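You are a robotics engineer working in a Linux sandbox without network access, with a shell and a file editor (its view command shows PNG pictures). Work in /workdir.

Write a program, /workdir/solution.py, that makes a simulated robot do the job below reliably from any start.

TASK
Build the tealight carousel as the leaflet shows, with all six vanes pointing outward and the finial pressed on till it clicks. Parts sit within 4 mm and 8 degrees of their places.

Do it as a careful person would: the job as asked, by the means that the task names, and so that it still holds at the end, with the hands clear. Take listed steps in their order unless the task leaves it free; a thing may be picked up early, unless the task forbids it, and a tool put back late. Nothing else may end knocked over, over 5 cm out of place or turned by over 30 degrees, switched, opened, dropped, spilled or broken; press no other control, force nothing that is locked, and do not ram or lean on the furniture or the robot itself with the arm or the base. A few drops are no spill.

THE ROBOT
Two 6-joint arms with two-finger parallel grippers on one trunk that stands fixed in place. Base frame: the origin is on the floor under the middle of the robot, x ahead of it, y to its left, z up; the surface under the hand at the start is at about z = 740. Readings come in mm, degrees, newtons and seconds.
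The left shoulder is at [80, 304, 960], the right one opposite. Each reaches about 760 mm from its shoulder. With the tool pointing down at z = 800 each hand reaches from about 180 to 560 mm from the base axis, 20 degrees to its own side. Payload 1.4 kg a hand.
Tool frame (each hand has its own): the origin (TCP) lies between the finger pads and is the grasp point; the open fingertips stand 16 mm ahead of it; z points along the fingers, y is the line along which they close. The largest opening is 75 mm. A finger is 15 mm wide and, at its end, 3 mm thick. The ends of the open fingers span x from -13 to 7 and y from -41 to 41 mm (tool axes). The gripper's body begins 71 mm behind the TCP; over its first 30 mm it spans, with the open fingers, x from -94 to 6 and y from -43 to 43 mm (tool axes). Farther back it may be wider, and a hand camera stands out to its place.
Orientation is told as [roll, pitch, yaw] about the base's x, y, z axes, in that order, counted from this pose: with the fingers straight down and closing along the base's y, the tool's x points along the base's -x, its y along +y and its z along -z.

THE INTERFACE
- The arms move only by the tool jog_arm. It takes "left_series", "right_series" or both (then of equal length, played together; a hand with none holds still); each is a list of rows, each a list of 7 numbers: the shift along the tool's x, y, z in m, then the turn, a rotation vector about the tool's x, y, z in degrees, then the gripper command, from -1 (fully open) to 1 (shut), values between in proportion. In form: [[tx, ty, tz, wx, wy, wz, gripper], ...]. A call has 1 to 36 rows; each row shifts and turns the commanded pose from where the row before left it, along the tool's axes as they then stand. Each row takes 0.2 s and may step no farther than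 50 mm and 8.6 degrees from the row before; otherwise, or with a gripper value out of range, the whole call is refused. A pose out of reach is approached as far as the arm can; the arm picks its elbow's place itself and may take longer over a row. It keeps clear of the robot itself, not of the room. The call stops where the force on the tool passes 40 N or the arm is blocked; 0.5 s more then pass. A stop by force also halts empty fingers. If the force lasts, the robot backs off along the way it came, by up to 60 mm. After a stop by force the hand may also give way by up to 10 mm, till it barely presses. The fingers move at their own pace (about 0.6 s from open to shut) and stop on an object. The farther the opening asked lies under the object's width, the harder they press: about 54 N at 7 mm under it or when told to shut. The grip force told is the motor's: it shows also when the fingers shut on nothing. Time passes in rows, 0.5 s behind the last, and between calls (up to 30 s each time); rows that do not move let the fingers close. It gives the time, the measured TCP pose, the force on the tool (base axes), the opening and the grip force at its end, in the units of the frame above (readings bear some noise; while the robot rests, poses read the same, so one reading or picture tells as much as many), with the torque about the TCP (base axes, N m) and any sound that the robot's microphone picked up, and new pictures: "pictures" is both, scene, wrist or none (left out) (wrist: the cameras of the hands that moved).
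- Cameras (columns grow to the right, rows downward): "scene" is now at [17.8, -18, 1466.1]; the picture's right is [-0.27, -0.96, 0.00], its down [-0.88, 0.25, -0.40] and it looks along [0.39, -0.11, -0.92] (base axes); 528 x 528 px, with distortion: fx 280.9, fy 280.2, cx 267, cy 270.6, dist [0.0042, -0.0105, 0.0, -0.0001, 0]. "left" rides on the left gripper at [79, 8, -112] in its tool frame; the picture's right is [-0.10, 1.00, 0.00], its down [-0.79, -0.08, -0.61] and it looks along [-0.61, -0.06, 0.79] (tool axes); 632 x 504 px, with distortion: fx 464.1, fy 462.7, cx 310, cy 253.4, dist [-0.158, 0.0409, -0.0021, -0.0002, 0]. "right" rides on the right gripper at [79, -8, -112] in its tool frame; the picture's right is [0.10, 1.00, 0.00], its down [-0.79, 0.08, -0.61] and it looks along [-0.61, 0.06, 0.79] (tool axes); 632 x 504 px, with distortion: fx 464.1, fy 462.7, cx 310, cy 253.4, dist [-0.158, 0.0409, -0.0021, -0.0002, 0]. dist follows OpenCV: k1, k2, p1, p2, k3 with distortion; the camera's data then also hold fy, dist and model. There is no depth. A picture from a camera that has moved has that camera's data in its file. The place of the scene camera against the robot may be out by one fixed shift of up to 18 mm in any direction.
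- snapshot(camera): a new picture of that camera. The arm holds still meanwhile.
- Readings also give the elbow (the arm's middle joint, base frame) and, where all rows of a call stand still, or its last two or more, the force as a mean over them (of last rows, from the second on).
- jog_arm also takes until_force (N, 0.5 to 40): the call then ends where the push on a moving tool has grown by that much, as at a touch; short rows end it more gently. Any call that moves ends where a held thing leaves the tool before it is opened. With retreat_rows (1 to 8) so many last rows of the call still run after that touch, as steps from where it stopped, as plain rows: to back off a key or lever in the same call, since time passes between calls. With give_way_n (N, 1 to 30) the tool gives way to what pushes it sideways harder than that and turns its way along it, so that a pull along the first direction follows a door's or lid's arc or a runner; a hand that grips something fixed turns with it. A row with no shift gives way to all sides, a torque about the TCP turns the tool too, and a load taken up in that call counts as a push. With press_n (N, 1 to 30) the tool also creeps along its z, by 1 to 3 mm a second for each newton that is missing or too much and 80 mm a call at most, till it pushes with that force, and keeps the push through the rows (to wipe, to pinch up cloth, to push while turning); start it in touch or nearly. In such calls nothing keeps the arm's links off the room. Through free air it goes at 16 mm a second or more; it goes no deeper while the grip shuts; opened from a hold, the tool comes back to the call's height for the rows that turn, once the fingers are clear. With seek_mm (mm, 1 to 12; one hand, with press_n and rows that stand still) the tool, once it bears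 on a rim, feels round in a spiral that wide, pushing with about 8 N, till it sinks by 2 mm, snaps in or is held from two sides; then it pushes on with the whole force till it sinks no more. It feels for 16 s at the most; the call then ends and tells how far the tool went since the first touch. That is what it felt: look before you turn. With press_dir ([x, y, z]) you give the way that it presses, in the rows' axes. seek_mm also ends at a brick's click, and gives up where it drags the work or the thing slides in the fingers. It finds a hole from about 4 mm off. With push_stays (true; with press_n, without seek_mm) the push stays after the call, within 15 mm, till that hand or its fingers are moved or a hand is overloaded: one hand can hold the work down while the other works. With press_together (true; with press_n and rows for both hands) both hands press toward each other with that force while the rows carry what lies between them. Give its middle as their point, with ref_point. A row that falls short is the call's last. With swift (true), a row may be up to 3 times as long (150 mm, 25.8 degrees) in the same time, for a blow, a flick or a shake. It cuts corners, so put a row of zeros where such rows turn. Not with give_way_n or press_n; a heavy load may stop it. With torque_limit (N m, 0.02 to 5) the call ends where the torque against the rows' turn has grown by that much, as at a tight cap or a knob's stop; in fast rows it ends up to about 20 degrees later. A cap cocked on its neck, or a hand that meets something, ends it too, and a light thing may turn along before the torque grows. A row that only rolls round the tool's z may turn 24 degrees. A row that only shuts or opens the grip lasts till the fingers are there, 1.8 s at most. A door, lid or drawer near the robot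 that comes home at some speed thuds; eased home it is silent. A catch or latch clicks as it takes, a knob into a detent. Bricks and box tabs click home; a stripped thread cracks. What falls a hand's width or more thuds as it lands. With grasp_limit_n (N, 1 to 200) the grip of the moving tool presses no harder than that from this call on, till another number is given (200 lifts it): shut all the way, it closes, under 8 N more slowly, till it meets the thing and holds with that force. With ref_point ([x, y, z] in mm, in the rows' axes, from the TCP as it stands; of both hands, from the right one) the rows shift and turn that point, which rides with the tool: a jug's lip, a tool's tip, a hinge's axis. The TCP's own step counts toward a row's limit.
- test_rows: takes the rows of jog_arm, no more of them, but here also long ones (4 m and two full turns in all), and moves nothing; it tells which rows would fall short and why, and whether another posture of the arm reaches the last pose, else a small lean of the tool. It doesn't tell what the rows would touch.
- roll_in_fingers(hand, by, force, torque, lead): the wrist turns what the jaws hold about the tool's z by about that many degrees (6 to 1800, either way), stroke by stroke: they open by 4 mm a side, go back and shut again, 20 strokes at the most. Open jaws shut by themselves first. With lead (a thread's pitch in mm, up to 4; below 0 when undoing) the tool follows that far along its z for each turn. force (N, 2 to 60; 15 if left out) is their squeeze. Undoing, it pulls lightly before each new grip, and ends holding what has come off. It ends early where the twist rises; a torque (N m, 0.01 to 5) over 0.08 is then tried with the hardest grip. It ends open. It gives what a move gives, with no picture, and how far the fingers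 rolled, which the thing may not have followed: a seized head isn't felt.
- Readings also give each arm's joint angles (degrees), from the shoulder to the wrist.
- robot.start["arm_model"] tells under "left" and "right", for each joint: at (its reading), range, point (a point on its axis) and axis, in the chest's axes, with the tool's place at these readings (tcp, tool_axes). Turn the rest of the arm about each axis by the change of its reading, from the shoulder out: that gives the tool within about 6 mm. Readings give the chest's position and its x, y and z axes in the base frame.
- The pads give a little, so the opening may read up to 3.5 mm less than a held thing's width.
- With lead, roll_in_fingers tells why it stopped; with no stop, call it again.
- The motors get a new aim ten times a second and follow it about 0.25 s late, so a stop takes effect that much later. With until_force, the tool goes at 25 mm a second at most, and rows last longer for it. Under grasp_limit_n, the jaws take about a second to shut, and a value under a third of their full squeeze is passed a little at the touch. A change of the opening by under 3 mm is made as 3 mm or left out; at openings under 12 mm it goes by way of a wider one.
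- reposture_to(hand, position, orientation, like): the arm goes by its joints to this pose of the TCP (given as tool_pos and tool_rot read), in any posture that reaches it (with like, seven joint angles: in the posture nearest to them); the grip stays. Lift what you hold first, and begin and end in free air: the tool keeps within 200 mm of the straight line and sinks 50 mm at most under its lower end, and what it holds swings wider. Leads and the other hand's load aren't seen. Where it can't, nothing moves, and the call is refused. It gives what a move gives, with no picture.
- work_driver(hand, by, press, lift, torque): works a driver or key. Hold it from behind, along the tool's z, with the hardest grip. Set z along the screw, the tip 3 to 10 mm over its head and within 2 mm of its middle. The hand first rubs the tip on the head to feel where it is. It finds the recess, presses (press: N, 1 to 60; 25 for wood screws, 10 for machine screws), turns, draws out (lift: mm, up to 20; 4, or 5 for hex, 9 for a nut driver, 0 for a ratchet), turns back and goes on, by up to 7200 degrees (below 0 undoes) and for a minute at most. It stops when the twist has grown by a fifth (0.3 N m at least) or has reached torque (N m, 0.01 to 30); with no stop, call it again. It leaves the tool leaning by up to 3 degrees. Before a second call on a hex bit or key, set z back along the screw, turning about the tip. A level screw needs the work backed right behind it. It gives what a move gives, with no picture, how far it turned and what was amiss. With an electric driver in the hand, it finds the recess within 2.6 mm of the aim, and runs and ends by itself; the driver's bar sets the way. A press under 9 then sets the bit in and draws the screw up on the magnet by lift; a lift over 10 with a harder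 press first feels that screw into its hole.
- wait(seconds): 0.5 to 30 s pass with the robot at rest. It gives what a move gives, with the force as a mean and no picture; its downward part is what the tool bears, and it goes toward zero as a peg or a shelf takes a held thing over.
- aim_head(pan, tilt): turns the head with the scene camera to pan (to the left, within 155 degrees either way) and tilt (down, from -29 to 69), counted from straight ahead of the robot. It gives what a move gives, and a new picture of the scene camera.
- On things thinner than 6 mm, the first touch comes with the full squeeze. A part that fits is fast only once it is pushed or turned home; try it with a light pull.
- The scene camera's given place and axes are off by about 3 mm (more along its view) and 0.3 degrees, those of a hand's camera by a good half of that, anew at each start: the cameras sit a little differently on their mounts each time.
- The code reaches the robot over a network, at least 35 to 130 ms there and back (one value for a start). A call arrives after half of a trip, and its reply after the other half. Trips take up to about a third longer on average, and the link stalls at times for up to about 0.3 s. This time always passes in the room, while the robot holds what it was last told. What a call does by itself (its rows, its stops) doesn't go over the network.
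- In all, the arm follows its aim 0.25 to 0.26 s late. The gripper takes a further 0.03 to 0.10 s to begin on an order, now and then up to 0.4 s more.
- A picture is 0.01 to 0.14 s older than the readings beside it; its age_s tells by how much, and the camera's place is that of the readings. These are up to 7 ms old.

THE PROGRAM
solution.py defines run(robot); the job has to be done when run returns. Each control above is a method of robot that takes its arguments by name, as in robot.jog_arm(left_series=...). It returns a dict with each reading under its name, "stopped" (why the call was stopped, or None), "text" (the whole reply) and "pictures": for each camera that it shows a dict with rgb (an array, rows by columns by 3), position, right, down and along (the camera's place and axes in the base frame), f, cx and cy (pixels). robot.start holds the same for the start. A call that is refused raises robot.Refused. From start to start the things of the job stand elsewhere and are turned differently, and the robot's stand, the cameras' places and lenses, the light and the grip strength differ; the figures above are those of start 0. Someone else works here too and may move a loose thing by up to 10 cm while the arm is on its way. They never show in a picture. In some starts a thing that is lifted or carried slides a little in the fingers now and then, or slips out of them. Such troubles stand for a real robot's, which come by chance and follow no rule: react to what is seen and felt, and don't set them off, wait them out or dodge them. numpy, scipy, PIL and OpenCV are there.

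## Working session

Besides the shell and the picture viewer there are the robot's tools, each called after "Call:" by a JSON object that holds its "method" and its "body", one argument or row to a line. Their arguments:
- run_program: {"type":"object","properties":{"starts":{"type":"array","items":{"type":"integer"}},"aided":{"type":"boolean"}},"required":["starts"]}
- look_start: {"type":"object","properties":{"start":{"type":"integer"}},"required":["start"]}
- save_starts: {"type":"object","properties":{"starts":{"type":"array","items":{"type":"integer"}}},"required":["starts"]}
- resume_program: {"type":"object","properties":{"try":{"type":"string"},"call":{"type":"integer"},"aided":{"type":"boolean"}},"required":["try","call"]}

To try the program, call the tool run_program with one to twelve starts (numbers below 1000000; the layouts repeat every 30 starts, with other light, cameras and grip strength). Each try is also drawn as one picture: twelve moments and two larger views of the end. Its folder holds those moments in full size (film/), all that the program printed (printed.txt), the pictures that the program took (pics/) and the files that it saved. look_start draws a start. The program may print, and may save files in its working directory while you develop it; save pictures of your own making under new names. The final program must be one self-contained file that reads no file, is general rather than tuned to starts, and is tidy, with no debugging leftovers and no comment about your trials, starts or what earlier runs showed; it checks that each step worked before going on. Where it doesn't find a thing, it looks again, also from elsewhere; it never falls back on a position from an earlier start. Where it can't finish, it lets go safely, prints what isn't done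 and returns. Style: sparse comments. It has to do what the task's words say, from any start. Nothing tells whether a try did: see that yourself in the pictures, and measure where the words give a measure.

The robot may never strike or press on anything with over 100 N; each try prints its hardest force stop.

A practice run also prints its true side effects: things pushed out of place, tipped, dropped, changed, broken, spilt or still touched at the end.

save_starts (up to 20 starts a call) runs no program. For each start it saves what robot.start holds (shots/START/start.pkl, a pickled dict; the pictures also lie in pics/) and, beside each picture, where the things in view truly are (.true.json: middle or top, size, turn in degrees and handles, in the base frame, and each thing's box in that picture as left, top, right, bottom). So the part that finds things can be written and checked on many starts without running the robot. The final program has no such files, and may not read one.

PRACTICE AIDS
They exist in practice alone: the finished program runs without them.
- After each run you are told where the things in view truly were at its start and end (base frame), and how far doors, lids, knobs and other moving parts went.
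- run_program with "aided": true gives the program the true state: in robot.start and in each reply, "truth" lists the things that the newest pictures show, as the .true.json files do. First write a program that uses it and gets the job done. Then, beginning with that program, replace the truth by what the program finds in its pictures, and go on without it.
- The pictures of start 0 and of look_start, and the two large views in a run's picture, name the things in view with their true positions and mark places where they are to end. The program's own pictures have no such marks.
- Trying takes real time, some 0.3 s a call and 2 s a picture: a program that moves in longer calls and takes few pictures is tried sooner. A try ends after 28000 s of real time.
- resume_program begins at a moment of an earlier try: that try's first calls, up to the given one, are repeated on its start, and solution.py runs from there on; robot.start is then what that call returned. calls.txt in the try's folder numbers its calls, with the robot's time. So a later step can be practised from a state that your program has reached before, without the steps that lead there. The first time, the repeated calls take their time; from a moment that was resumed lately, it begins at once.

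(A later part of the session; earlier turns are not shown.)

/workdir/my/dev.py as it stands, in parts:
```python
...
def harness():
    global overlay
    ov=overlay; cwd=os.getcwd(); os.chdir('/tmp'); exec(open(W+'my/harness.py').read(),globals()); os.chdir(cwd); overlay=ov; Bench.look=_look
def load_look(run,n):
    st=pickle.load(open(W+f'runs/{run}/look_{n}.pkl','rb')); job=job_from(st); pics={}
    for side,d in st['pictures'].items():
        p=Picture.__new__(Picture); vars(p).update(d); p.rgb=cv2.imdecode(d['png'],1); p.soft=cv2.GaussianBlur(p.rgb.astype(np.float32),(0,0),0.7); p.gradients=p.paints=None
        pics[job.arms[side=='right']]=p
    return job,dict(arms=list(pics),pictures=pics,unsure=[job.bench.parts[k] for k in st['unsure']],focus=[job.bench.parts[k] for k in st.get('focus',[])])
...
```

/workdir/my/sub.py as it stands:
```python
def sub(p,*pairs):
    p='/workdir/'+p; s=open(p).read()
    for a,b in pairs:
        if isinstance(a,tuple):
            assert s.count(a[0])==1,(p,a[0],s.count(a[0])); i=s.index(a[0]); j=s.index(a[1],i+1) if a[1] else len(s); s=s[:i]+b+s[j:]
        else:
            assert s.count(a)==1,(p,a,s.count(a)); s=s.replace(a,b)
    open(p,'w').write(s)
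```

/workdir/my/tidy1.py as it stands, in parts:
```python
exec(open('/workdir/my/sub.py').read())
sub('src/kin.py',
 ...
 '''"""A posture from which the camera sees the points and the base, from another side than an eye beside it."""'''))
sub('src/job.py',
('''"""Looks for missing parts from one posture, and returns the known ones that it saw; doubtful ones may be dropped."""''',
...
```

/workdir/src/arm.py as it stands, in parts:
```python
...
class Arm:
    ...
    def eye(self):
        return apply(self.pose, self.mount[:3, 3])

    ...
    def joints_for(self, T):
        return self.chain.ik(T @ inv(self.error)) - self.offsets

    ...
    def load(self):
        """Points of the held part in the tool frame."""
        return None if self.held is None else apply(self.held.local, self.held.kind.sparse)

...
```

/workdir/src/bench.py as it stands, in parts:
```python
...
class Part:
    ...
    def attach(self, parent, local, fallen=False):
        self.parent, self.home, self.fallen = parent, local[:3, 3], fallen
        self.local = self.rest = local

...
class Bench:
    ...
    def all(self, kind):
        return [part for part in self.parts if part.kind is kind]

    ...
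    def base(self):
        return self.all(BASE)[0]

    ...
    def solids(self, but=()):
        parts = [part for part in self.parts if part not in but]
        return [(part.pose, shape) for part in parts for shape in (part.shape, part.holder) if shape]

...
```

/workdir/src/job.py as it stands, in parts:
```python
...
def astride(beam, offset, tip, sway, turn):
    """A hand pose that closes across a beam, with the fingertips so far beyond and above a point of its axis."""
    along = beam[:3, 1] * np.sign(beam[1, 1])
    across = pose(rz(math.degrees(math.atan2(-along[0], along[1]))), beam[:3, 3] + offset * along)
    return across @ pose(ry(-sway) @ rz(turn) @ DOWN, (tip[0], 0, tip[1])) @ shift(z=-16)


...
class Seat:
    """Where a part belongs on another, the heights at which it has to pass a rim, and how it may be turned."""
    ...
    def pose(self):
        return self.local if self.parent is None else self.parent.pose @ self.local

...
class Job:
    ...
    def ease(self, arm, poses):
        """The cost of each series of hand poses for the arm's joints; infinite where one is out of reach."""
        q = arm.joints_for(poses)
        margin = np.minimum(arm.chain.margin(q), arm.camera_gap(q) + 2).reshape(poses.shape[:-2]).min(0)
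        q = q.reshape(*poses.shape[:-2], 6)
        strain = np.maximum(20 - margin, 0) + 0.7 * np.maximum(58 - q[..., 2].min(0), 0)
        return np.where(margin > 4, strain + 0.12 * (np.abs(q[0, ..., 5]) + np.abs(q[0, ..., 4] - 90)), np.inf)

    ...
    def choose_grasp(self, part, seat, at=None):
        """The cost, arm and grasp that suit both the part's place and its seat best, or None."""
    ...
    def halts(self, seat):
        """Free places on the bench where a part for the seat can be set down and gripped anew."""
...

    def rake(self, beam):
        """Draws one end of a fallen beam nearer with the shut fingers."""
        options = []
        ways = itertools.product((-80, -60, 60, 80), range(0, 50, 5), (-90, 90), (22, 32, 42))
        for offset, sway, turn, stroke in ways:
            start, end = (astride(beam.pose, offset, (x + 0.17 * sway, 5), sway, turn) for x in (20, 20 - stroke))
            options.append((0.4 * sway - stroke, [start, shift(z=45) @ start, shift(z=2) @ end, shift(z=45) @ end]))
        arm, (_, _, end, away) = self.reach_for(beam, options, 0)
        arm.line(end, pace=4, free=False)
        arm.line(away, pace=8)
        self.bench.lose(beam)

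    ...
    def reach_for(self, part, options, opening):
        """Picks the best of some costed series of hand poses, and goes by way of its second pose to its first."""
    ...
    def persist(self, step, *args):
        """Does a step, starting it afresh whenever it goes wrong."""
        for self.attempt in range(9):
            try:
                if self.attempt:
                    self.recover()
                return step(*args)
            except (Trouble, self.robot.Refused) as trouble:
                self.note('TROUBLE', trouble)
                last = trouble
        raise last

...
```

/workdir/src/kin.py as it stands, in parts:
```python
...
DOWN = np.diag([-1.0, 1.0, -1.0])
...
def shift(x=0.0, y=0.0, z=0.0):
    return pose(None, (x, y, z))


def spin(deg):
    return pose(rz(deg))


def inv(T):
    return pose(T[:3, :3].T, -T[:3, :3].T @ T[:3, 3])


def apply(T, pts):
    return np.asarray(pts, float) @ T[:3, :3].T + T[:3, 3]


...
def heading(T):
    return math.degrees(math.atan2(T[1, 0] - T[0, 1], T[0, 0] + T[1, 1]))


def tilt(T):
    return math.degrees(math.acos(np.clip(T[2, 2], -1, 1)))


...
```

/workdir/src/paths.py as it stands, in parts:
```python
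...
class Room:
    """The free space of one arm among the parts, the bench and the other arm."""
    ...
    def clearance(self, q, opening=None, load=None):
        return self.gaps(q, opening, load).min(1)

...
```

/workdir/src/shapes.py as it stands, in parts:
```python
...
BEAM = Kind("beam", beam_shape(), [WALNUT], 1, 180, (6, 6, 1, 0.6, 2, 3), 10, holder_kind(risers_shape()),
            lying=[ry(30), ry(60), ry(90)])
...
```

View /workdir/my/a.png

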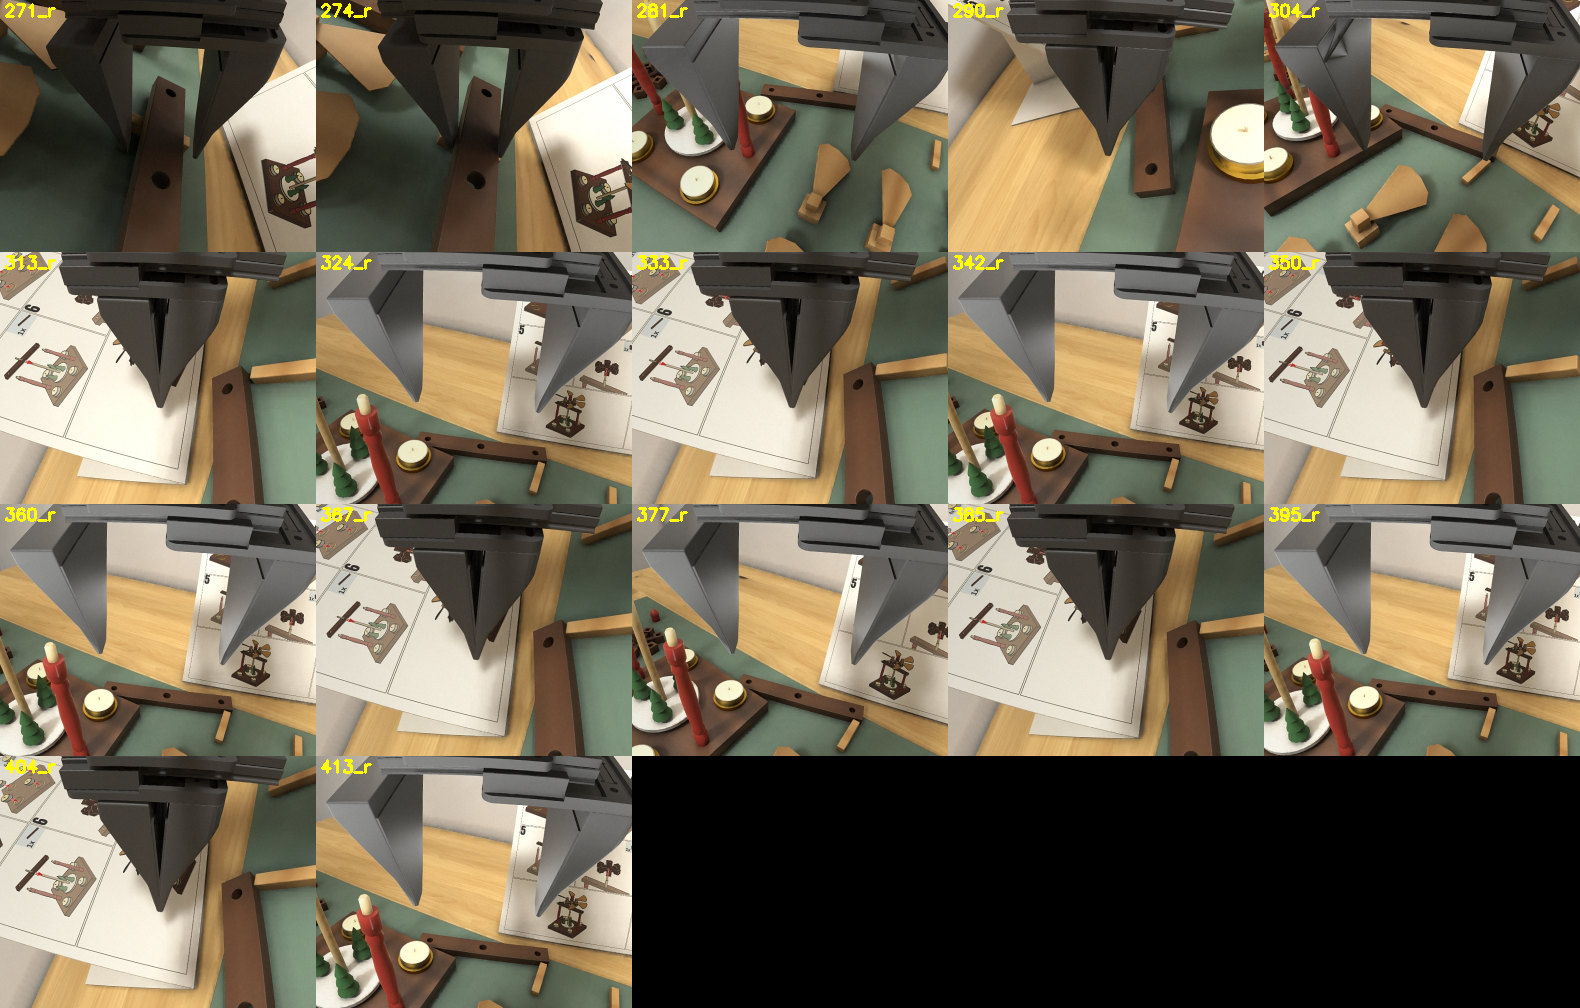

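```bash
cd /workdir && cat src/shapes.py | sed -n 1,193p | cut -c1-130 | grep -n "BEAM\|riser\|RISER\|def \|^class" ; grep -l RAKE runs/*/out.txt; for f in runs/0*/out.txt; do awk -v f=$f '/^STEP beam/{b=1} /^STEP hub/{b=0} b&&/left the tool|has left the fingers/&&/TROUBLE/{print f, $NF, $(NF-1)}' $f; done; cat my/fake.py
```

```text
5:BEAM_HEIGHT = POST_LENGTH - TENON
9:def base_shape():
24:def tealight_shape():
32:def turntable_shape():
46:def post_shape():
56:def beam_shape():
65:def hub_shape():
76:def vane_shape():
88:def finial_shape():
94:def hand_shape(opening, side):
116:def hand_balls(opening):
128:def cup_shape(radius, bore):
135:def stand_shape():
142:def risers_shape():
149:def holder_kind(shape):
153:class Kind:
156:    def __init__(self, name, shape, paints, count, period, slack=None, lift=0.0, holder=None, droop=0.0, sway=0.3,
166:    def paint_probes(self, paint, T, count=70):
183:BEAM = Kind("beam", beam_shape(), [WALNUT], 1, 180, (6, 6, 1, 0.6, 2, 3), 10, holder_kind(risers_shape()),
191:KINDS = [BASE, TURNTABLE, HUB, BEAM, POST, TEALIGHT, VANE, FINIAL]
192:FRAME = (TURNTABLE, POST, BEAM, HUB)
runs/039_start11/out.txt
runs/039_start9/out.txt
runs/040_start11/out.txt
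runs/040_start16/out.txt
runs/040_start23/out.txt
runs/040_start9/out.txt
runs/041_start11/out.txt
runs/041_start23/out.txt
runs/041_start9/out.txt
runs/042_start11/out.txt
runs/042_start16/out.txt
runs/042_start23/out.txt
runs/042_start9/out.txt
runs/027_start20/out.txt t=584] [239
runs/030_start23/out.txt t=686] [258
runs/030_start28/out.txt t=774] [298
FAKE = {120: (0, 70, 30, 0), 121: (1, -40, 75, 12), 122: (1, 60, -60, -15), 123: (3, -80, -20, 8)}
_place = Job.place
def faked_place(self, arm, seat):
    s = int(os.getcwd().split('start')[-1].split('_')[0]); STATE['placed'] = STATE.get('placed', 0) + 1
    if s in FAKE and STATE['placed'] == FAKE[s][0] + 1:
        _, x, y, a = FAKE[s]; base = self.bench.base
        log('FAKE', base.pose[:3, 3], heading(base.pose)); base.attach(None, shift(x, y) @ base.pose @ spin(a))
    return _place(self, arm, seat)
Job.place = faked_place
```

```bash
cd /workdir && sed -n '9,23p;56,64p;94,193p' src/shapes.py; for f in runs/042_start*/out.txt; do echo == $f; grep "RAKE\|TROUBLE\|GRASP\|found beam\|FAILED\|END\|STEP" $f | cut -c1-140 | head -14; done; ls my; ls runs | grep -c .
```

```text
def base_shape():
    s = Shape(2.0)
    s.box((-95, 95), (-100, 100), (0, SLAB), WALNUT, "high side")
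    for at in RINGS:
        s.circle(19.5, RING_TOP, at, DARKER)
        s.circle(22.5, RING_TOP, at, LIGHTER)
        for k in range(12):
            bar = rectangle((19.9, 21.7), (-5.6, 5.6), 0, 30 * k) + [*at, 0]
            s.prism(bar + [0, 0, SLAB], bar + [0, 0, RING_TOP - 0.3], BRASS, "")
    s.circle(3.25, SLAB, cue=DARKER)
    for y in (-POST_SPAN, POST_SPAN):
        s.circle(4.2, SLAB, (0, y), DARKER)
    return s


def beam_shape():
    s = Shape(2.0)
    s.box((-12.85, 12.85), (-95.7, 95.7), (0.15, 11.85), WALNUT)
    s.circle(5.4, 11.9, cue=DARKER)
    for y in (-POST_SPAN, POST_SPAN):
        s.circle(4.4, 11.9, (0, y), DARKER)
    return s


def hand_shape(opening, side):
    """Fingers and gripper body in the tool frame, with the edges that the hand's own camera sees."""
    s = Shape(1.0)
    levels = [(16.2, 6.6, -5, 2.3), (1.2, 7.4, -18.3, 4.1), (-12.3, 8.1, -26.8, 5.8), (-46.8, 10, -48.6, 18),
              (-63.9, 10.9, -59.5, 18.5)]
    for sign in (-1, 1):
        slices = np.array([rectangle((front, back), sign * (opening / 2 + np.array([0, thick])), z)
                           for z, back, front, thick in levels])
        s.solid(np.vstack(slices[:3]))
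        s.solid(np.vstack(slices[2:]))
        for a, b in (((0, 0), (0, 1)), ((0, 0), (1, 0)), ((1, 0), (2, 0)), ((0, 2), (2, 2)), ((2, 2), (3, 2))):
            s.line(slices[a], slices[b])
        if (sign > 0) == (side == "right"):
            s.line(slices[4, 1], slices[4, 2])
        else:
            s.line((10, sign * (opening / 2 - 23), -65.5), (10, sign * (opening / 2 - 2), -65.5))
    s.box((-94, 10), (-opening / 2 - 22, opening / 2 + 22), (-76, -65.6), edges="")
    s.box((-94, 8), (-45, 45), (-100, -71), edges="")
    s.box((-79, -9), (-35, 35), (-200, -100), edges="")
    return s


def hand_balls(opening):
    """Balls (centre, radius) that fill the hand and its camera."""
    balls = [(79, 0, -112, 30), (45, 0, -118, 12), (15, 0, -125, 14), (-44, 0, -125, 40)]
    for z, thick in ((14, 2.5), (9, 3.2), (3, 4), (-4, 5), (-12, 6), (-22, 9.5), (-34, 14), (-48, 18)):
        back, front = 7 - thick / 2, thick / 2 - 7 + 0.68 * (z - 16)
        for x in np.linspace(front, back, int((back - front) / (thick + 2)) + 2):
            balls += [(x, sign * (opening + thick) / 2, z, thick / 2 + 0.5) for sign in (-1, 1)]
    wide = max(35, opening / 2 + 10)
    balls += [(x, y, -77, 13) for x in np.linspace(-84, 0, 7) for y in np.linspace(-wide, wide, 7)]
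    return np.array(balls, float)


def cup_shape(radius, bore):
    s = Shape(1.0)
    s.turned([(radius, -3), (radius, 13.9)], BEECH, (0, 1))
    s.circle(bore, 13.9, cue=DARKER)
    return s


def stand_shape():
    s = Shape(1.0)
    s.box((-12.1, 12.1), (-12.1, 12.1), (-18, 0), BEECH)
    s.outline(rectangle((-4.25, 4.25), (-4.25, 4.25), 0), DARKER)
    return s


def risers_shape():
    s = Shape(1.0)
    for y in (-50, 50):
        s.box((-25, 25), (y - 5, y + 5), (-10, 0), BEECH)
    return s


def holder_kind(shape):
    return Kind("holder", shape, [BEECH], 0, 0)


class Kind:
    """A sort of part: its shape, its symmetry about the upright, its slack in its seat, and how it stands or lies."""

    def __init__(self, name, shape, paints, count, period, slack=None, lift=0.0, holder=None, droop=0.0, sway=0.3,
                 lying=()):
        self.name, self.shape, self.count, self.period, self.slack = name, shape, count, period, slack
        self.holder, self.sway, self.paint = holder, sway, paints[0]
        self.skin = shape.skin
        self.sparse = self.skin[np.unique(np.round(self.skin / 9), axis=0, return_index=True)[1]]
        self.standing = pose(ry(droop), (0, 0, lift))
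        rests = [(self.standing, period)] + [(pose(R, (0, 0, -(self.skin @ R[2]).min())), 360) for R in lying]
        self.rests = [(T, turn, {paint: self.paint_probes(paint, T) for paint in paints}) for T, turn in rests]

    def paint_probes(self, paint, T, count=70):
        """Points just inside the solids of one paint, and points beside them, with the part at this pose."""
        random = np.random.default_rng(0)
        own = np.array([p == paint for p in self.shape.paints])
        near = self.skin[np.abs(self.shape.distances(self.skin)[own].min(0)) < 0.5]
        pts = near[random.integers(len(near), size=3000)]
        inside, beside = pts + random.normal(0, 1, pts.shape), apply(T, pts + random.normal(0, 6, pts.shape))
        aside = cKDTree(apply(T, near)[:, :2]).query(beside[:, :2])[0]
        inside = inside[self.shape.distances(inside)[own].min(0) < -0.5]
        return apply(T, inside[:count]), beside[(aside > 4) & (aside < 10)][:count]


BASE = Kind("base", base_shape(), [WALNUT, BRASS], 1, 180, sway=0.1)
TURNTABLE = Kind("turntable", turntable_shape(), [WHITE, FIR], 1, 120, (0.3, 0.3, 0.3, 2.2, 2.2, 15), 3,
                 holder_kind(cup_shape(18, 3.1)), sway=1.2,
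                 lying=[ry(tip) @ rz(roll) for tip in (101.7, 26.4) for roll in (0, 40, 80)])
HUB = Kind("hub", hub_shape(), [WALNUT], 1, 60, (0.3, 0.3, 1, 0.8, 0.8, 12))
BEAM = Kind("beam", beam_shape(), [WALNUT], 1, 180, (6, 6, 1, 0.6, 2, 3), 10, holder_kind(risers_shape()),
            lying=[ry(30), ry(60), ry(90)])
POST = Kind("post", post_shape(), [RED], 2, 0, (0.5, 0.5, 1, 2.2, 2.2, 1), 3, holder_kind(cup_shape(14, 4.2)), sway=1.0,
            lying=[ry(90)])
TEALIGHT = Kind("tealight", tealight_shape(), [WHITE], 4, 0, (1, 1, 1.8, 1.8, 1.8, 1))
VANE = Kind("vane", vane_shape(), [BEECH], 6, 360, (0.5, 0.5, 1.8, 2, 4, 3), 18, holder_kind(stand_shape()), droop=2.6,
            sway=0.8)
FINIAL = Kind("finial", finial_shape(), [RED], 1, 0, (0.4, 0.4, 1.8, 1.5, 1.5, 1), lying=[ry(85.5)])
KINDS = [BASE, TURNTABLE, HUB, BEAM, POST, TEALIGHT, VANE, FINIAL]
FRAME = (TURNTABLE, POST, BEAM, HUB)
MISTAKEN_FOR = {FINIAL: POST}
== runs/042_start1/out.txt
      found beam [ 576. -478.] [  0.95 160.     0.76   0.83   0.71]
 GRASP finial right 45.0 20.88 [12 t=34]
 TROUBLE the finial can't be reached [31 t=79]
 TROUBLE the finial can't be reached [31 t=79]
 TROUBLE the finial can't be reached [31 t=79]
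 TROUBLE the finial can't be reached [31 t=79]
 TROUBLE the finial can't be reached [31 t=79]
 TROUBLE the finial can't be reached [31 t=79]
 TROUBLE the finial can't be reached [31 t=79]
 TROUBLE the finial can't be reached [31 t=79]
 TROUBLE the finial can't be reached [31 t=79]
FAILED finial the finial can't be reached
 GRASP hub right 30.0 48.19 [32 t=89]
 GRASP hub right 30.0 49.55 [48 t=121]
== runs/042_start11/out.txt
      found beam [ 600. -447.] [  0.89 168.     0.8    0.84   0.8 ]
 GRASP beam right 15.0 -90.03 [12 t=29]
      found beam [ 582. -398.] [  0.97 271.     0.88   0.88   0.85]
 GRASP beam right 17.96 74.24 [30 t=73]
      found beam [ 592. -393.] [  0.96 243.     0.84   0.88   0.79]
 GRASP beam right 15.0 81.47 [47 t=119]
      found beam [ 609. -379.] [  0.97 241.     0.92   0.83   0.83]
 GRASP beam right 15.0 -74.69 [64 t=167]
 TROUBLE the hand doesn't get to the beam [72 t=195]
 GRASP beam right 10.0 -75.85 [74 t=201]
 TROUBLE seat out of reach [87 t=231]
 END off [ 1.55 -1.14  0.  ] tilt [0.98 0.06] yaw -179.4 (np.float64(0.8374291115311909), np.int64(529)) beam [ 583. -464.] -89.0 hub [510. 
 GRASP beam right 17.96 -90.67 [101 t=267]
      found beam [ 613. -451.] [  0.95 243.     0.91   0.74   0.94]
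== runs/042_start16/out.txt
      found beam [ 586. -477.] [  0.89 133.     0.85   0.83   0.6 ]
 GRASP beam right 20.0 90.26 [12 t=33]
      found beam [ 608. -398.] [  0.93 296.     0.81   0.87   0.91]
 GRASP beam right 22.27 81.63 [31 t=86]
      found beam [ 587. -350.] [  0.97 259.     0.85   0.86   0.79]
 GRASP beam right 22.27 80.25 [47 t=133]
      found beam [ 629. -369.] [  0.93 296.     0.62   0.87   0.99]
 RAKE 194 28.72 
 TROUBLE the beam can't be reached [76 t=230]
      found beam [ 599. -470.] [  0.99 179.     0.98   0.9    0.86]
 GRASP beam right 22.27 92.71 [79 t=236]
      found beam [ 629. -408.] [  0.95 238.     0.75   0.89   0.83]
 RAKE 188 32.11 
 TROUBLE the beam can't be reached [110 t=333]
== runs/042_start20/out.txt
      found beam [ 541. -439.] [  0.92 179.     0.91   0.84   0.75]
 GRASP finial right 40.0 30.02 [14 t=34]
 GRASP finial right 30.0 40.04 [33 t=78]
 GRASP finial right 35.0 40.21 [50 t=113]
 END off [0.68 0.15 0.06] tilt [ 0.04 -0.  ] yaw 3.0 (np.float64(0.9426229508196722), np.int64(122)) beam [ 537. -436.] -90.0 hub [461.  19.
 GRASP hub right 25.0 50.05 [77 t=174]
 GRASP hub right 25.0 46.47 [95 t=217]
 GRASP hub right 25.0 46.13 [112 t=256]
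FAILED hub the hub doesn't go home
 GRASP tealight right 10.0 50.03 [164 t=407]
 GRASP tealight right 10.0 50.22 [182 t=455]
 END off [1.6  0.63 0.13] tilt [-0.19 -1.27] yaw -48.5 (np.float64(0.7682119205298014), np.int64(151)) beam [ 537. -436.] -90.0 hub [488.  3
 GRASP post right 15.0 60.28 [207 t=511]
 GRASP post right 30.0 69.98 [223 t=542]
== runs/042_start23/out.txt
      found beam [ 584. -469.] [  0.85 141.     0.75   0.82   0.59]
 GRASP beam right 20.0 89.89 [12 t=33]
      found beam [ 616. -372.] [  0.96 280.     0.88   0.86   0.9 ]
 GRASP beam right 17.96 72.63 [30 t=80]
      found beam [ 602. -425.] [  0.9  305.     0.65   0.87   0.88]
 GRASP beam right 22.27 -89.26 [48 t=129]
      found beam [ 605. -379.] [  0.95 274.     0.88   0.83   0.88]
 GRASP beam right 26.81 -77.06 [64 t=176]
      found beam [ 622. -341.] [  0.94 223.     0.7    0.87   0.85]
 RAKE 204 28.29 
 TROUBLE the beam can't be reached [98 t=295]
      found beam [ 590. -461.] [  0.98 321.     0.98   0.91   0.84]
 GRASP beam right 17.96 90.06 [101 t=304]
      found beam [ 610. -343.] [  0.98 248.     0.96   0.84   0.83]
== runs/042_start9/out.txt
      found beam [ 639. -464.] [  0.87 170.     0.86   0.77   0.87]
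 GRASP beam right 25.0 90.81 [12 t=33]
      found beam [ 687. -390.] [  0.98 308.     0.97   0.78   0.99]
 RAKE 117 91.29 
 TROUBLE the beam can't be reached [44 t=141]
      found beam [ 676. -433.] [  0.69 182.     0.63   0.74   0.57]
 GRASP beam right 0.0 91.59 [47 t=149]
 TROUBLE the hand doesn't get to the beam [55 t=181]
 GRASP beam right 5.0 -88.59 [57 t=189]
 TROUBLE the beam is not where it was [62 t=208]
      found beam [ 674. -438.] [  0.97 338.     0.94   0.77   0.91]
 RAKE 138 91.32 
 TROUBLE the beam can't be reached [75 t=253]
      found beam [ 675. -454.] [  0.98 319.     0.98   0.75   0.92]
a.png
armgap.py
b.png
b.sh
basefail.py
basetest.py
basetest2.py
beams.py
boundary.pkl
build.sh
carry.py
colours.py
depth.py
dev.py
drops.py
equiv.py
errs.pkl
errs.py
errs2.py
exp10.py
exp11.py
exp12.py
exp13.py
exp5.py
exp6.py
exp7.py
exp8.py
exp9.py
explore1.py
explore2.py
explore3.py
explore4.py
fake.py
final.py
fitbase.py
fitbase2.py
fitbase3.py
fitcommon.py
fitfinger.py
fitgap.py
fitgap2.py
fitgap3.py
fitparts.py
fitparts2.py
full.py
gates.py
gp.py
harness.py
heldbias.py
heldstat.py
jerr.py
kin_old.py
lasts.py
lost.py
maperr.py
models.py
near.py
near2.py
p1.py
pairs.npy
pairs.py
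part.sh
phantom.py
plan.py
poses004.pkl
probe.py
raw.py
reach.py
refall.py
relook.py
replay.py
riser.py
rod.py
rp_312.txt
rp_313.txt
rp_314.txt
rp_315.txt
rp_316.txt
rp_317.txt
rp_318.txt
rp_319.txt
rp_320.txt
rp_321.txt
rp_322.txt
rp_323.txt
s0_zoom.png
sheet.py
sheet0.png
sheet1.png
sheet2.png
sheet3.png
sheet4.png
shove.py
show.py
show_prop.py
sim_moved.py
sim_plan.py
slides.py
slip.py
stats.py
stop.py
sub.py
t1.py
t2.py
t3.py
t3s.py
t4.py
t5.py
t6.py
t7.py
t8.py
t9.py
tab.py
taps.py
test_base.py
test_find.py
tidy1.py
trace.py
zoom.py
179
```

```bash
cd /workdir && cat my/drops.py; cat my/beams.py; cat my/dev.py; for f in runs/042_start9/out.txt runs/042_start16/out.txt runs/042_start23/out.txt runs/042_start11/out.txt; do echo == $f; grep "RAKE\|TROUBLE\|found beam\|FAILED\|DROP" $f | cut -c1-70 | awk '{printf "%s | ", $0}' | sed 's/  */ /g' | cut -c1-2500; echo; done
```

```text
def truth_of(job, name):
    t = (job.robot.truth or {}).get(name); return t and (t['centre'], t['yaw'], t['size'])
NAMES = {BEAM: 'top beam', TURNTABLE: 'tree turntable', HUB: 'spoked hub', POST: 'turned post', FINIAL: 'finial', TEALIGHT: 'tealight'}
def ready(job, kind):
    seat = nominal(job, kind); arm = job.fetch(seat)
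    choice = job.choose_turn(arm, seat)
    if not choice: raise Trouble('seat out of reach')
    return arm
def run(robot):
    t0 = time.time(); s = int(os.getcwd().split('start')[-1].split('_')[0]); rnd = np.random.default_rng(s + SEED)
    job = STATE['job'] = Job(Counted(robot)); job.survey(); bench = job.bench; base = bench.all(BASE)[0].pose[:3, 3]
    for kind, count in PLAN(s):
        try:
            arm = job.persist(ready, job, kind); home = arm.held.pose[:3, 3].copy(); home[2] = bench.height
            for k in range(count):
                part = arm.held
                for _ in range(300):
                    if kind is BEAM:
                        T = shift(*home + rnd.uniform([0, 20, 45], [35, 130, 90])) @ spin(rnd.uniform(-20, 20)) @ pose(ry(-rnd.uniform(0, 60))) @ spin(180 * (abs(heading(part.pose)) > 90))
                    else:
                        T = shift(*home + unit((base - home) * [1, 1, 0]) * rnd.uniform(20, 55) + [0, 0, rnd.uniform(40, 70)]) @ pose(rot(rnd.normal(0, 0.06, 3))) @ spin(heading(part.pose))
                    q = arm.joints_for(T @ inv(part.local))
                    if arm.chain.margin(q) > 3 and Room(bench, arm).clearance(q, arm.opening + 25, arm.load())[0] > 3: break
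                job.travel(arm, q); log('DROP', kind.name, T[:3, 3], tilt(T))
                bench.lose(part); arm.fingers(arm.opening + 25); job.robot.wait(seconds=2)
                job.recover(); part = [p for p in bench.all(kind) if p.fallen][0]
                print('landed', kind.name, job.robot.n, apply(part.pose, kind.skin.mean(0)) - [0, 0, bench.height - 749], round(tilt(part.pose)), (truth_of(job, NAMES[kind]) or ())[:2])
                arm = job.persist(ready, job, kind); print('  ready', job.robot.n)
            job.put_back(arm)
        except Trouble as t:
            print('FAILED', kind.name, job.robot.n, t); log('FAILED', kind.name, t); job.finish()
            for k in bench.missing(): bench.parts.append(Part(k, shift(2000, 0, 0)))
    print(job.robot.n, f't {job.robot.t:.0f} real {time.time() - t0:.0f} cpu {time.process_time():.0f}')
exec(open('/workdir/my/dev.py').read()); harness()
import re
for f in sorted(g for p in sys.argv[1:] for g in glob.glob(W+f'runs/{p}*/out.txt')):
    L=open(f).read().split('\n'); kind=None
    for i,l in enumerate(L):
        if 'GRASP' in l: kind=l.split()[1]
        if kind=='beam' and l.strip().startswith('opening'):
            n=int(L[i+1].split()[1]) if 'look' in L[i+1] else None
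            if n is None: continue
            try: st=pickle.load(open(f.replace('out.txt',f'look_{n}.pkl'),'rb'))
            except Exception: continue
            p=[p for p in st['parts'] if isinstance(p['parent'],str)][0]; g=inv(p['local']); op=float(l.split()[1])
            tips=[apply(g,(0,s*op/2,16)) for s in (-1,1)]
            print(f.split('/')[-2],l.strip(),f'sway {np.degrees(np.arcsin(g[2,1])):.0f} lean {np.degrees(np.arcsin(g[1,2])):.0f} y {g[1,3]:.0f} tips z',np.round([t[2] for t in tips],1),'SLIP' if 'left the tool' in L[i+2] else '')
import sys,pickle,json,glob,os,time
W='/workdir/'
for f in ['kin','vision','shapes','arm','bench','paths','job']:
    if os.path.exists(W+f'src/{f}.py'): exec(open(W+f'src/{f}.py').read())
np.set_printoptions(precision=2,suppress=True,linewidth=200)
def loadpic(path):
    d=json.load(open(path[:-4]+'.json')); d['rgb']=cv2.imread(path)[:,:,::-1].copy(); return Picture(d)
def overlay(fit,view,scale=2,crop=None,flip=False,gain=1.0,names=None):
    pic=view[0]
    im=np.clip(pic.rgb[:,:,::-1].astype(float)*gain,0,255).astype(np.uint8)
    if crop is None: crop=(0,0,pic.width,pic.height)
    x0,y0,x1,y1=[int(c) for c in crop]; x0=max(x0,0); y0=max(y0,0)
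    im=cv2.resize(im[y0:y1,x0:x1],None,fx=scale,fy=scale,interpolation=cv2.INTER_CUBIC)
    for n in (fit.shapes if names is None else names):
        p=fit.samples(view,n)
        if not len(p): continue
        uv,nr,_=fit.imaged(view,n,p); off,w=pic.find_edges(uv,nr,p[:,6:],1.5)
        for (u,v),o,ww in zip(uv,off,w):
            col=(0,255,0) if abs(o)<0.8 and ww>0.25 else (255,0,255)
            cv2.circle(im,(int(((u-x0+0.5)*scale-0.5)*16),int(((v-y0+0.5)*scale-0.5)*16)),12 if scale>1.5 else 6,col,-1,cv2.LINE_AA,4)
    return im[::-1,::-1].copy() if flip else im
def tile(ims,cols):
    h=max(i.shape[0] for i in ims); w=max(i.shape[1] for i in ims)
    S=np.zeros((h*((len(ims)+cols-1)//cols),w*cols,3),np.uint8)
    for k,i in enumerate(ims): S[k//cols*h:k//cols*h+i.shape[0],k%cols*w:k%cols*w+i.shape[1]]=i
    return S
def crop(path,box,scale,gain=1,flip=True):
    im=cv2.imread(path)[box[1]:box[3],box[0]:box[2]]
    im=np.clip(255*(im/255.)**(1/gain),0,255).astype(np.uint8)
    im=cv2.resize(im,None,fx=scale,fy=scale,interpolation=cv2.INTER_CUBIC)
    return im[::-1,::-1].copy() if flip else im
def fit_dims(make,dims,fits,name_pred,keys=None,rounds=4,reach=2.5,verbose=True):
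    """joint fit of shape dimensions; fits: list of Fit; bodies whose name passes name_pred use make(dims)"""
    dims=dict(dims); keys=keys or list(dims)
    for rnd in range(rounds):
        base=make(dims); vars_=[make({**dims,k:dims[k]+0.02}) for k in keys]
        HH=np.eye(len(keys))*0.05; gg=np.zeros(len(keys))
        for f in fits:
            for n in f.shapes:
                if name_pred(n): f.shapes[n]=base
            f.solve((reach,reach))
            idx=f.indexed(); m=6*len(idx); H=np.zeros((m+len(keys),)*2); g=np.zeros(m+len(keys))
            for v in f.views:
                for n in f.shapes:
                    mk=f.samples(v,n); pts,tans=mk[:,:3],mk[:,3:6]
                    if len(pts)<4: continue
                    uv,nr,_=f.imaged(v,n,mk); off,w=v[0].find_edges(uv,nr,mk[:,6:],reach)
                    miss,J,_=f.edge_rows(v,n,mk,uv+off[:,None]*nr,nr,idx)
                    D=np.zeros((len(pts),len(keys)))
                    if name_pred(n):
                        eye=apply(inv(f.poses[n]),f.camera(v)[:3,3])
                        from scipy.spatial import cKDTree
                        for j,s in enumerate(vars_):
                            E_=s.edges(eye); P,T_=E_[:,:3],E_[:,3:6]
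                            _,i=cKDTree(np.c_[P,3*T_]).query(np.c_[pts,3*tans])
                            dd=P[i]-pts; tu=tans/np.linalg.norm(tans,axis=1)[:,None]; dd-=tu*(dd*tu).sum(1)[:,None]
                            dd[np.linalg.norm(dd,axis=1)>0.05]=0
                            D[:,j]=((f.imaged(v,n,np.c_[pts+dd,tans])[0]-uv)*nr).sum(1)/0.02
                    J=np.c_[J,D]; w=w/(1+(miss/(0.35*reach))**2)**2
                    H+=J.T@(J*w[:,None]); g+=J.T@(miss*w)
            for t in f.ties:
                miss,J=f.tie_rows(t,idx); H[:m,:m]+=J.T@J; g[:m]+=J.T@miss
            A=np.linalg.inv(H[:m,:m]); B=H[m:,:m]
            HH+=H[m:,m:]-B@A@B.T; gg+=g[m:]-B@A@g[:m]
        d=np.linalg.solve(HH,gg); sd=np.sqrt(np.diag(np.linalg.inv(HH)))
        for k,x in zip(keys,d): dims[k]+=float(np.clip(x,-1,1))
    if verbose: print(' '.join(f'{k}={dims[k]:.2f}({s:.2f})' for k,s in zip(keys,sd)))
    return dims
_logs={}
def getlog(run):
    if run not in _logs: _logs[run]=pickle.load(open(W+f'runs/{run}/log.pkl','rb'))
    return _logs[run]
def logged(run,k):
    L=getlog(run); e=L[k]; r=e[-1]; side=e[1]
    pic=Picture(r['pictures'][side]); T=read_pose(r,side); return pic,T,inv(T)@pic.read,r[side+'_opening']
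def rectify(pic,cam,T,xs,zs,res=8):
    """view of the vertical plane through the axis of T, facing the camera"""
    eye=apply(inv(T),cam[:3,3]); u=unit([-eye[1],eye[0],0])
    X,Z=np.meshgrid(np.arange(xs[0],xs[1],1/res),np.arange(zs[1],zs[0],-1/res))
    P=X[...,None]*u+Z[...,None]*np.array([0,0,1.]); uv,_=pic.project(apply(inv(cam)@T,P))
    im=cv2.remap(pic.rgb[:,:,::-1].copy(),uv[...,0].astype(np.float32),uv[...,1].astype(np.float32),cv2.INTER_CUBIC)
    for z in range(int(np.ceil(zs[0]/10))*10,int(zs[1]),10):
        y=int((zs[1]-z)*res); cv2.line(im,(0,y),(14,y),(255,255,0),1); cv2.putText(im,str(z),(14,y+4),0,0.4,(255,255,0),1)
    for x in range(int(np.ceil(xs[0]/5))*5,int(xs[1]),5):
        c=int((x-xs[0])*res); cv2.line(im,(c,0),(c,10 if x else 25),(255,255,0),1)
    return im
def harness():
    global overlay
    ov=overlay; cwd=os.getcwd(); os.chdir('/tmp'); exec(open(W+'my/harness.py').read(),globals()); os.chdir(cwd); overlay=ov; Bench.look=_look
def load_look(run,n):
    st=pickle.load(open(W+f'runs/{run}/look_{n}.pkl','rb')); job=job_from(st); pics={}
    for side,d in st['pictures'].items():
        p=Picture.__new__(Picture); vars(p).update(d); p.rgb=cv2.imdecode(d['png'],1); p.soft=cv2.GaussianBlur(p.rgb.astype(np.float32),(0,0),0.7); p.gradients=p.paints=None
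        pics[job.arms[side=='right']]=p
    return job,dict(arms=list(pics),pictures=pics,unsure=[job.bench.parts[k] for k in st['unsure']],focus=[job.bench.parts[k] for k in st.get('focus',[])])
def around(fit,view,pt,half):
    uv=view[0].project(apply(inv(fit.camera(view)),np.array([pt])))[0][0]; return (uv[0]-half,uv[1]-half,uv[0]+half,uv[1]+half)
== runs/042_start9/out.txt
 found beam [ 639. -464.] [ 0.87 170. 0.86 0.77 0.87] | DROP beam [ 670.77 -392.16 818.33] 42.96 | found beam [ 687. -390.] [ 0.98 308. 0.97 0.78 0.99] | RAKE 117 91.29 | TROUBLE the beam can't be reached [44 t=141] | found beam [ 676. -433.] [ 0.69 182. 0.63 0.74 0.57] | TROUBLE the hand doesn't get to the beam [55 t=181] | TROUBLE the beam is not where it was [62 t=208] | found beam [ 674. -438.] [ 0.97 338. 0.94 0.77 0.91] | RAKE 138 91.32 | TROUBLE the beam can't be reached [75 t=253] | found beam [ 675. -454.] [ 0.98 319. 0.98 0.75 0.92] | RAKE 129 90.97 | TROUBLE the beam can't be reached [90 t=309] | found beam [ 640. -449.] [ 0.97 326. 0.97 0.86 0.84] | DROP beam [ 672.35 -329.07 832.5 ] 26.23 | found beam [ 673. -330.] [ 0.98 306. 0.95 0.87 0.9 ] | RAKE 67 12.21 | TROUBLE the beam can't be reached [119 t=400] | found beam [ 641. -342.] [ 0.99 323. 0.96 0.86 0.93] | DROP beam [ 667.77 -388.99 822.92] 44.44 | found beam [ 672. -392.] [ 0.97 296. 0.97 0.82 0.99] | RAKE 132 34.66 | TROUBLE the beam can't be reached [156 t=519] | found beam [ 637. -447.] [ 0.98 338. 0.97 0.87 0.84] | DROP beam [ 650.1 -337.62 835.63] 52.97 | found beam [ 657. -333.] [ 0.99 296. 0.99 0.83 0.96] | RAKE 60 0.15 | TROUBLE the beam can't be reached [185 t=619] | found beam [ 651. -335.] [ 0.99 288. 0.99 0.84 0.92] | RAKE 68 0.03 | TROUBLE the beam can't be reached [197 t=665] | found beam [ 651. -337.] [ 0.99 290.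 0.99 0.84 0.92] | RAKE 67 0.01 | TROUBLE the beam can't be reached [208 t=704] | found beam [ 651. -337.] [ 0.99 288. 0.98 0.83 0.92] | RAKE 67 0.02 | TROUBLE the beam can't be reached [221 t=750] | found beam [ 653. -342.] [ 1. 286. 1. 0.84 0.92] | RAKE 67 0.05 | TROUBLE the beam can't be reached [234 t=796] | found beam [ 651. -338.] [ 0.99 291. 0.99 0.81 0.92] | RAKE 68 0.15 | TROUBLE the beam can't be reached [247 t=841] | found beam [ 660. -361.] [ 1. 290. 1. 0.82 0.92] | RAKE 66 0.08 | TROUBLE the beam can't be reached [259 t=886] | found beam [ 652. -341.] [ 0.99 288. 0.99 0.82 0.92] | RAKE 68 0.08 | TROUBLE the beam can't be reached [270 t=925] | found beam [ 651. -339.] [ 0.99 289. 0.98 0.83 0.92] | RAKE 68 0.1 | TROUBLE the beam can't be reached [282 t=970] | FAILED beam the beam can't be reached | 

== runs/042_start16/out.txt
 found beam [ 586. -477.] [ 0.89 133. 0.85 0.83 0.6 ] | DROP beam [ 612.71 -394.03 796.72] 37.29 | found beam [ 608. -398.] [ 0.93 296. 0.81 0.87 0.91] | DROP beam [ 593.62 -345.2 830.92] 48.15 | found beam [ 587. -350.] [ 0.97 259. 0.85 0.86 0.79] | DROP beam [ 627.34 -368.45 799.85] 16.68 | found beam [ 629. -369.] [ 0.93 296. 0.62 0.87 0.99] | RAKE 194 28.72 | TROUBLE the beam can't be reached [76 t=230] | found beam [ 599. -470.] [ 0.99 179. 0.98 0.9 0.86] | DROP beam [ 626.31 -408.48 817.74] 8.32 | found beam [ 629. -408.] [ 0.95 238. 0.75 0.89 0.83] | RAKE 188 32.11 | TROUBLE the beam can't be reached [110 t=333] | found beam [ 588. -463.] [ 0.97 238. 0.92 0.88 0.62] | DROP beam [ 606.33 -356.77 811.1 ] 34.91 | found beam [ 608. -375.] [ 0.95 225. 0.94 0.86 0.76] | TROUBLE the right arm was stopped: stopped in row 11 (right hand): th | found beam [ 612. -385.] [ 0.95 216. 0.84 0.87 0.73] | 

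== runs/042_start23/out.txt
 found beam [ 584. -469.] [ 0.85 141. 0.75 0.82 0.59] | DROP beam [ 614.01 -371.52 799.46] 39.2 | found beam [ 616. -372.] [ 0.96 280. 0.88 0.86 0.9 ] | DROP beam [ 604.26 -403.68 796.54] 18.09 | found beam [ 602. -425.] [ 0.9 305. 0.65 0.87 0.88] | DROP beam [ 603.34 -382.65 824.43] 44.56 | found beam [ 605. -379.] [ 0.95 274. 0.88 0.83 0.88] | DROP beam [ 590.18 -350.97 805.07] 45.87 | found beam [ 622. -341.] [ 0.94 223. 0.7 0.87 0.85] | RAKE 204 28.29 | TROUBLE the beam can't be reached [98 t=295] | found beam [ 590. -461.] [ 0.98 321. 0.98 0.91 0.84] | DROP beam [ 619.37 -338.62 822.23] 29.86 | found beam [ 610. -343.] [ 0.98 248. 0.96 0.84 0.83] | 

== runs/042_start11/out.txt
 found beam [ 600. -447.] [ 0.89 168. 0.8 0.84 0.8 ] | DROP beam [ 587.79 -387.67 821.18] 8.88 | found beam [ 582. -398.] [ 0.97 271. 0.88 0.88 0.85] | DROP beam [ 596.21 -386.33 823.94] 8.28 | found beam [ 592. -393.] [ 0.96 243. 0.84 0.88 0.79] | DROP beam [ 610.88 -368.85 817.17] 32.94 | found beam [ 609. -379.] [ 0.97 241. 0.92 0.83 0.83] | TROUBLE the hand doesn't get to the beam [72 t=195] | TROUBLE seat out of reach [87 t=231] | DROP beam [ 617.63 -420.09 819.03] 21.2 | found beam [ 613. -451.] [ 0.95 243. 0.91 0.74 0.94] | RAKE 198 43.34 | TROUBLE the beam can't be reached [135 t=384] | found beam [ 583. -477.] [ 0.98 227. 0.91 0.89 0.63] | DROP beam [ 604. -416.7 830.21] 7.73 | found beam [ 602. -406.] [ 0.95 300. 0.84 0.88 0.93] | 
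```

```bash
cd /workdir && python3 - <<'E'
exec(open('/workdir/my/sub.py').read())
sub('src/job.py', (("    def rake(self, beam):", "        arm, (_, _, end, away) = self.reach_for(beam, options, 0)"), '''    def strokes(self, beam):
        """Pushes that help with a fallen beam: their worth, and where they begin and end, along it and beyond it."""
        back = inv(beam.pose @ spin(180 * (beam.pose[1, 1] < 0)))
        x, y, z = np.vstack([apply(back @ T, shape.skin) for T, shape in self.bench.solids([beam])]).T
        for side in (-1, 1):
            ahead = (x < 0) & (np.abs(side * y - 62) < 37) & (np.abs(z - 7) < 5)
            free = -13 - x[ahead].max(initial=-110)
            for along, length in itertools.product((60 * side, 80 * side), (22, 32, 42)):
                yield min(length, 3 * free - 50) + 0.15 * free, (along, 20), (along, 20 - length)
            if free < 30:
                overlap = 96 - (side * y)[ahead & (x > -50)].min()
                yield 25 - 0.5 * overlap, (112 * side, -2), ((86 - min(overlap, 40)) * side, -2)

    def rake(self, beam):
        """Draws one end of a fallen beam nearer with the shut fingers, or first slides it past what blocks that end."""
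        options = []
        for (worth, *ends), sway, turn in itertools.product(self.strokes(beam), range(0, 50, 5), (-90, 90)):
            start, end = (astride(beam.pose, along, (x + 0.17 * sway, 5), sway, turn) for along, x in ends)
            options.append((0.4 * sway - worth, [start, shift(z=45) @ start, shift(z=2) @ end, shift(z=45) @ end]))
'''), ("for self.attempt in range(9):", "for self.attempt in range(12):"))
E
grep -n "def strokes" -A 26 src/job.py; ls runs/042_start9/state_*; cat > my/rake.py <<'E'
exec(open('/workdir/my/dev.py').read()); harness()
st=pickle.load(open(W+'runs/042_start9/look_187.pkl' if len(sys.argv)<2 else sys.argv[1],'rb')) if False else None
looks=sorted(int(f.split('_')[-1][:-4]) for f in glob.glob(W+'runs/042_start9/look_*.pkl'))
print(looks)
E
python3 my/rake.py
```

```text
365:    def strokes(self, beam):
366-        """Pushes that help with a fallen beam: their worth, and where they begin and end, along it and beyond it."""
367-        back = inv(beam.pose @ spin(180 * (beam.pose[1, 1] < 0)))
368-        x, y, z = np.vstack([apply(back @ T, shape.skin) for T, shape in self.bench.solids([beam])]).T
369-        for side in (-1, 1):
370-            ahead = (x < 0) & (np.abs(side * y - 62) < 37) & (np.abs(z - 7) < 5)
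371-            free = -13 - x[ahead].max(initial=-110)
372-            for along, length in itertools.product((60 * side, 80 * side), (22, 32, 42)):
373-                yield min(length, 3 * free - 50) + 0.15 * free, (along, 20), (along, 20 - length)
374-            if free < 30:
375-                overlap = 96 - (side * y)[ahead & (x > -50)].min()
376-                yield 25 - 0.5 * overlap, (112 * side, -2), ((86 - min(overlap, 40)) * side, -2)
377-
378-    def rake(self, beam):
379-        """Draws one end of a fallen beam nearer with the shut fingers, or first slides it past what blocks that end."""
380-        options = []
381-        for (worth, *ends), sway, turn in itertools.product(self.strokes(beam), range(0, 50, 5), (-90, 90)):
382-            start, end = (astride(beam.pose, along, (x + 0.17 * sway, 5), sway, turn) for along, x in ends)
383-            options.append((0.4 * sway - worth, [start, shift(z=45) @ start, shift(z=2) @ end, shift(z=45) @ end]))
384-        arm, (_, _, end, away) = self.reach_for(beam, options, 0)
385-        arm.line(end, pace=4, free=False)
386-        arm.line(away, pace=8)
387-        self.bench.lose(beam)
388-
389-    def tip_over(self, beam):
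390-        """Pinches a beam that has fallen on edge, and sets it on its risers so far aslant that it tips flat."""
391-        options, risers = [], self.bench.all(BEAM.holder)[0].pose
runs/042_start9/state_119.pkl
runs/042_start9/state_156.pkl
runs/042_start9/state_185.pkl
runs/042_start9/state_197.pkl
runs/042_start9/state_208.pkl
runs/042_start9/state_221.pkl
runs/042_start9/state_234.pkl
runs/042_start9/state_247.pkl
runs/042_start9/state_259.pkl
runs/042_start9/state_270.pkl
runs/042_start9/state_282.pkl
runs/042_start9/state_44.pkl
runs/042_start9/state_55.pkl
runs/042_start9/state_62.pkl
runs/042_start9/state_75.pkl
runs/042_start9/state_90.pkl
[2, 4, 6, 8, 10, 12, 15, 17, 20, 23, 30, 33, 47, 50, 52, 55, 60, 62, 65, 68, 78, 81, 93, 96, 98, 101, 104, 110, 113, 123, 126, 128, 133, 136, 142, 145, 159, 162, 164, 169, 172, 178, 181, 190, 193, 202, 205, 213, 216, 226, 229, 239, 242, 252, 255, 264, 267, 275, 278]
```

```bash
cd /workdir && cat > my/rake.py <<'E'
exec(open('/workdir/my/dev.py').read()); harness()
job,_=load_look('042_start9',205); b=job.bench; beam=b.all(BEAM)[0]; print(beam.pose[:3,3],heading(beam.pose),b.base.pose[:3,3],b.all(BEAM.holder)[0].pose[:3,3], b.height)
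class Done(Exception): pass
def reach_for(self,part,options,opening):
    arm=self.arms[1]; room,series=Room(self.bench,arm,[part],alone=True),np.array([p for _,p in options])
    costs=self.ease(arm,series.swapaxes(0,1))+[c for c,_ in options]; n=0
    for k in np.argsort(costs)[:np.isfinite(costs).sum()]:
        poses=series[k]; g=room.clearance(arm.joints_for(poses),opening).min(); n+=1
        if g>0:
            T=part.pose@spin(180*(part.pose[1,1]<0)); tip=lambda P: apply(inv(T)@P,(0,0,16)).round()
            print(f'   #{n} cost {costs[k]:.0f} gap {g:.1f}',tip(poses[0]),'->',tip(poses[2]),'sway',round(tilt(poses[0]@pose(DOWN)))); raise Done
    print('   none',np.isfinite(costs).sum()); raise Done
Job.reach_for=reach_for
z=beam.pose[2,3]; seat=Seat(BEAM,None,beam.pose,[])
for x,y,a in [(651,-337,0),(653,-326,18),(665,-315,5),(651,-297,0),(645,-290,15),(632,-285,10),(630,-300,0),(625,-300,25),(615,-310,35),(665,-365,0),(675,-340,-15),(680,-460,0),(660,-250,0),(640,-200,0)]:
    beam.attach(None,shift(x,y,z)@spin(a),True); halt=job.halts(seat.__class__(BEAM,None,np.eye(4),[],(0,180)))[0]
    print((x,y,a),'grasp' if job.choose_grasp(beam,halt) else '')
    try: job.rake(beam)
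    except Done: pass
E
python3 my/rake.py
```

```text
[ 660.59 -337.51  746.2 ] 22.69028761580734 [ 515.92 -186.23  746.17] [ 643.79 -445.15  756.1 ] 746.184283358342
(651, -337, 0) 
   #1 cost -10 gap 4.4 [25. 60.  5.] -> [-7. 60.  7.] sway 30
(653, -326, 18) 
   #14 cost 42 gap 4.2 [   4. -112.    5.] -> [  4. -46.   7.] sway 35
(665, -315, 5) 
   #1 cost -23 gap 4.2 [26. 80.  5.] -> [-16.  80.   7.] sway 35
(651, -297, 0) 
   #1 cost -9 gap 4.4 [25. 60.  5.] -> [-7. 60.  7.] sway 30
(645, -290, 15) 
   #1 cost 6 gap 0.6 [   6. -112.    5.] -> [  6. -81.   7.] sway 45
(632, -285, 10) 
   #1 cost -34 gap 4.5 [ 24. -60.   5.] -> [-18. -60.   7.] sway 25
(630, -300, 0) 
   #1 cost -3 gap 0.8 [   1. -112.    5.] -> [  1. -80.   7.] sway 20
(625, -300, 25) grasp
   #48 cost 113 gap 3.8 [ 28. -60.   5.] -> [ -4. -60.   7.] sway 45
(615, -310, 35) grasp
   #72 cost 132 gap 3.8 [ 28. -60.   5.] -> [  6. -60.   7.] sway 45
(665, -365, 0) 
   #1 cost -24 gap 4.2 [26. 80.  5.] -> [-16.  80.   7.] sway 35
(675, -340, -15) 
   #1 cost -19 gap 1.5 [28. 60.  5.] -> [-14.  60.   7.] sway 45
(680, -460, 0) 
   #1 cost 18 gap 4.2 [  4. 112.   5.] -> [ 4. 50.  7.] sway 35
(660, -250, 0) 
   #1 cost -23 gap 4.4 [ 25. -80.   5.] -> [-17. -80.   7.] sway 30
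(640, -200, 0) 
   #2 cost 24 gap 4.4 [ 25. -60.   5.] -> [ -7. -60.   7.] sway 30
```

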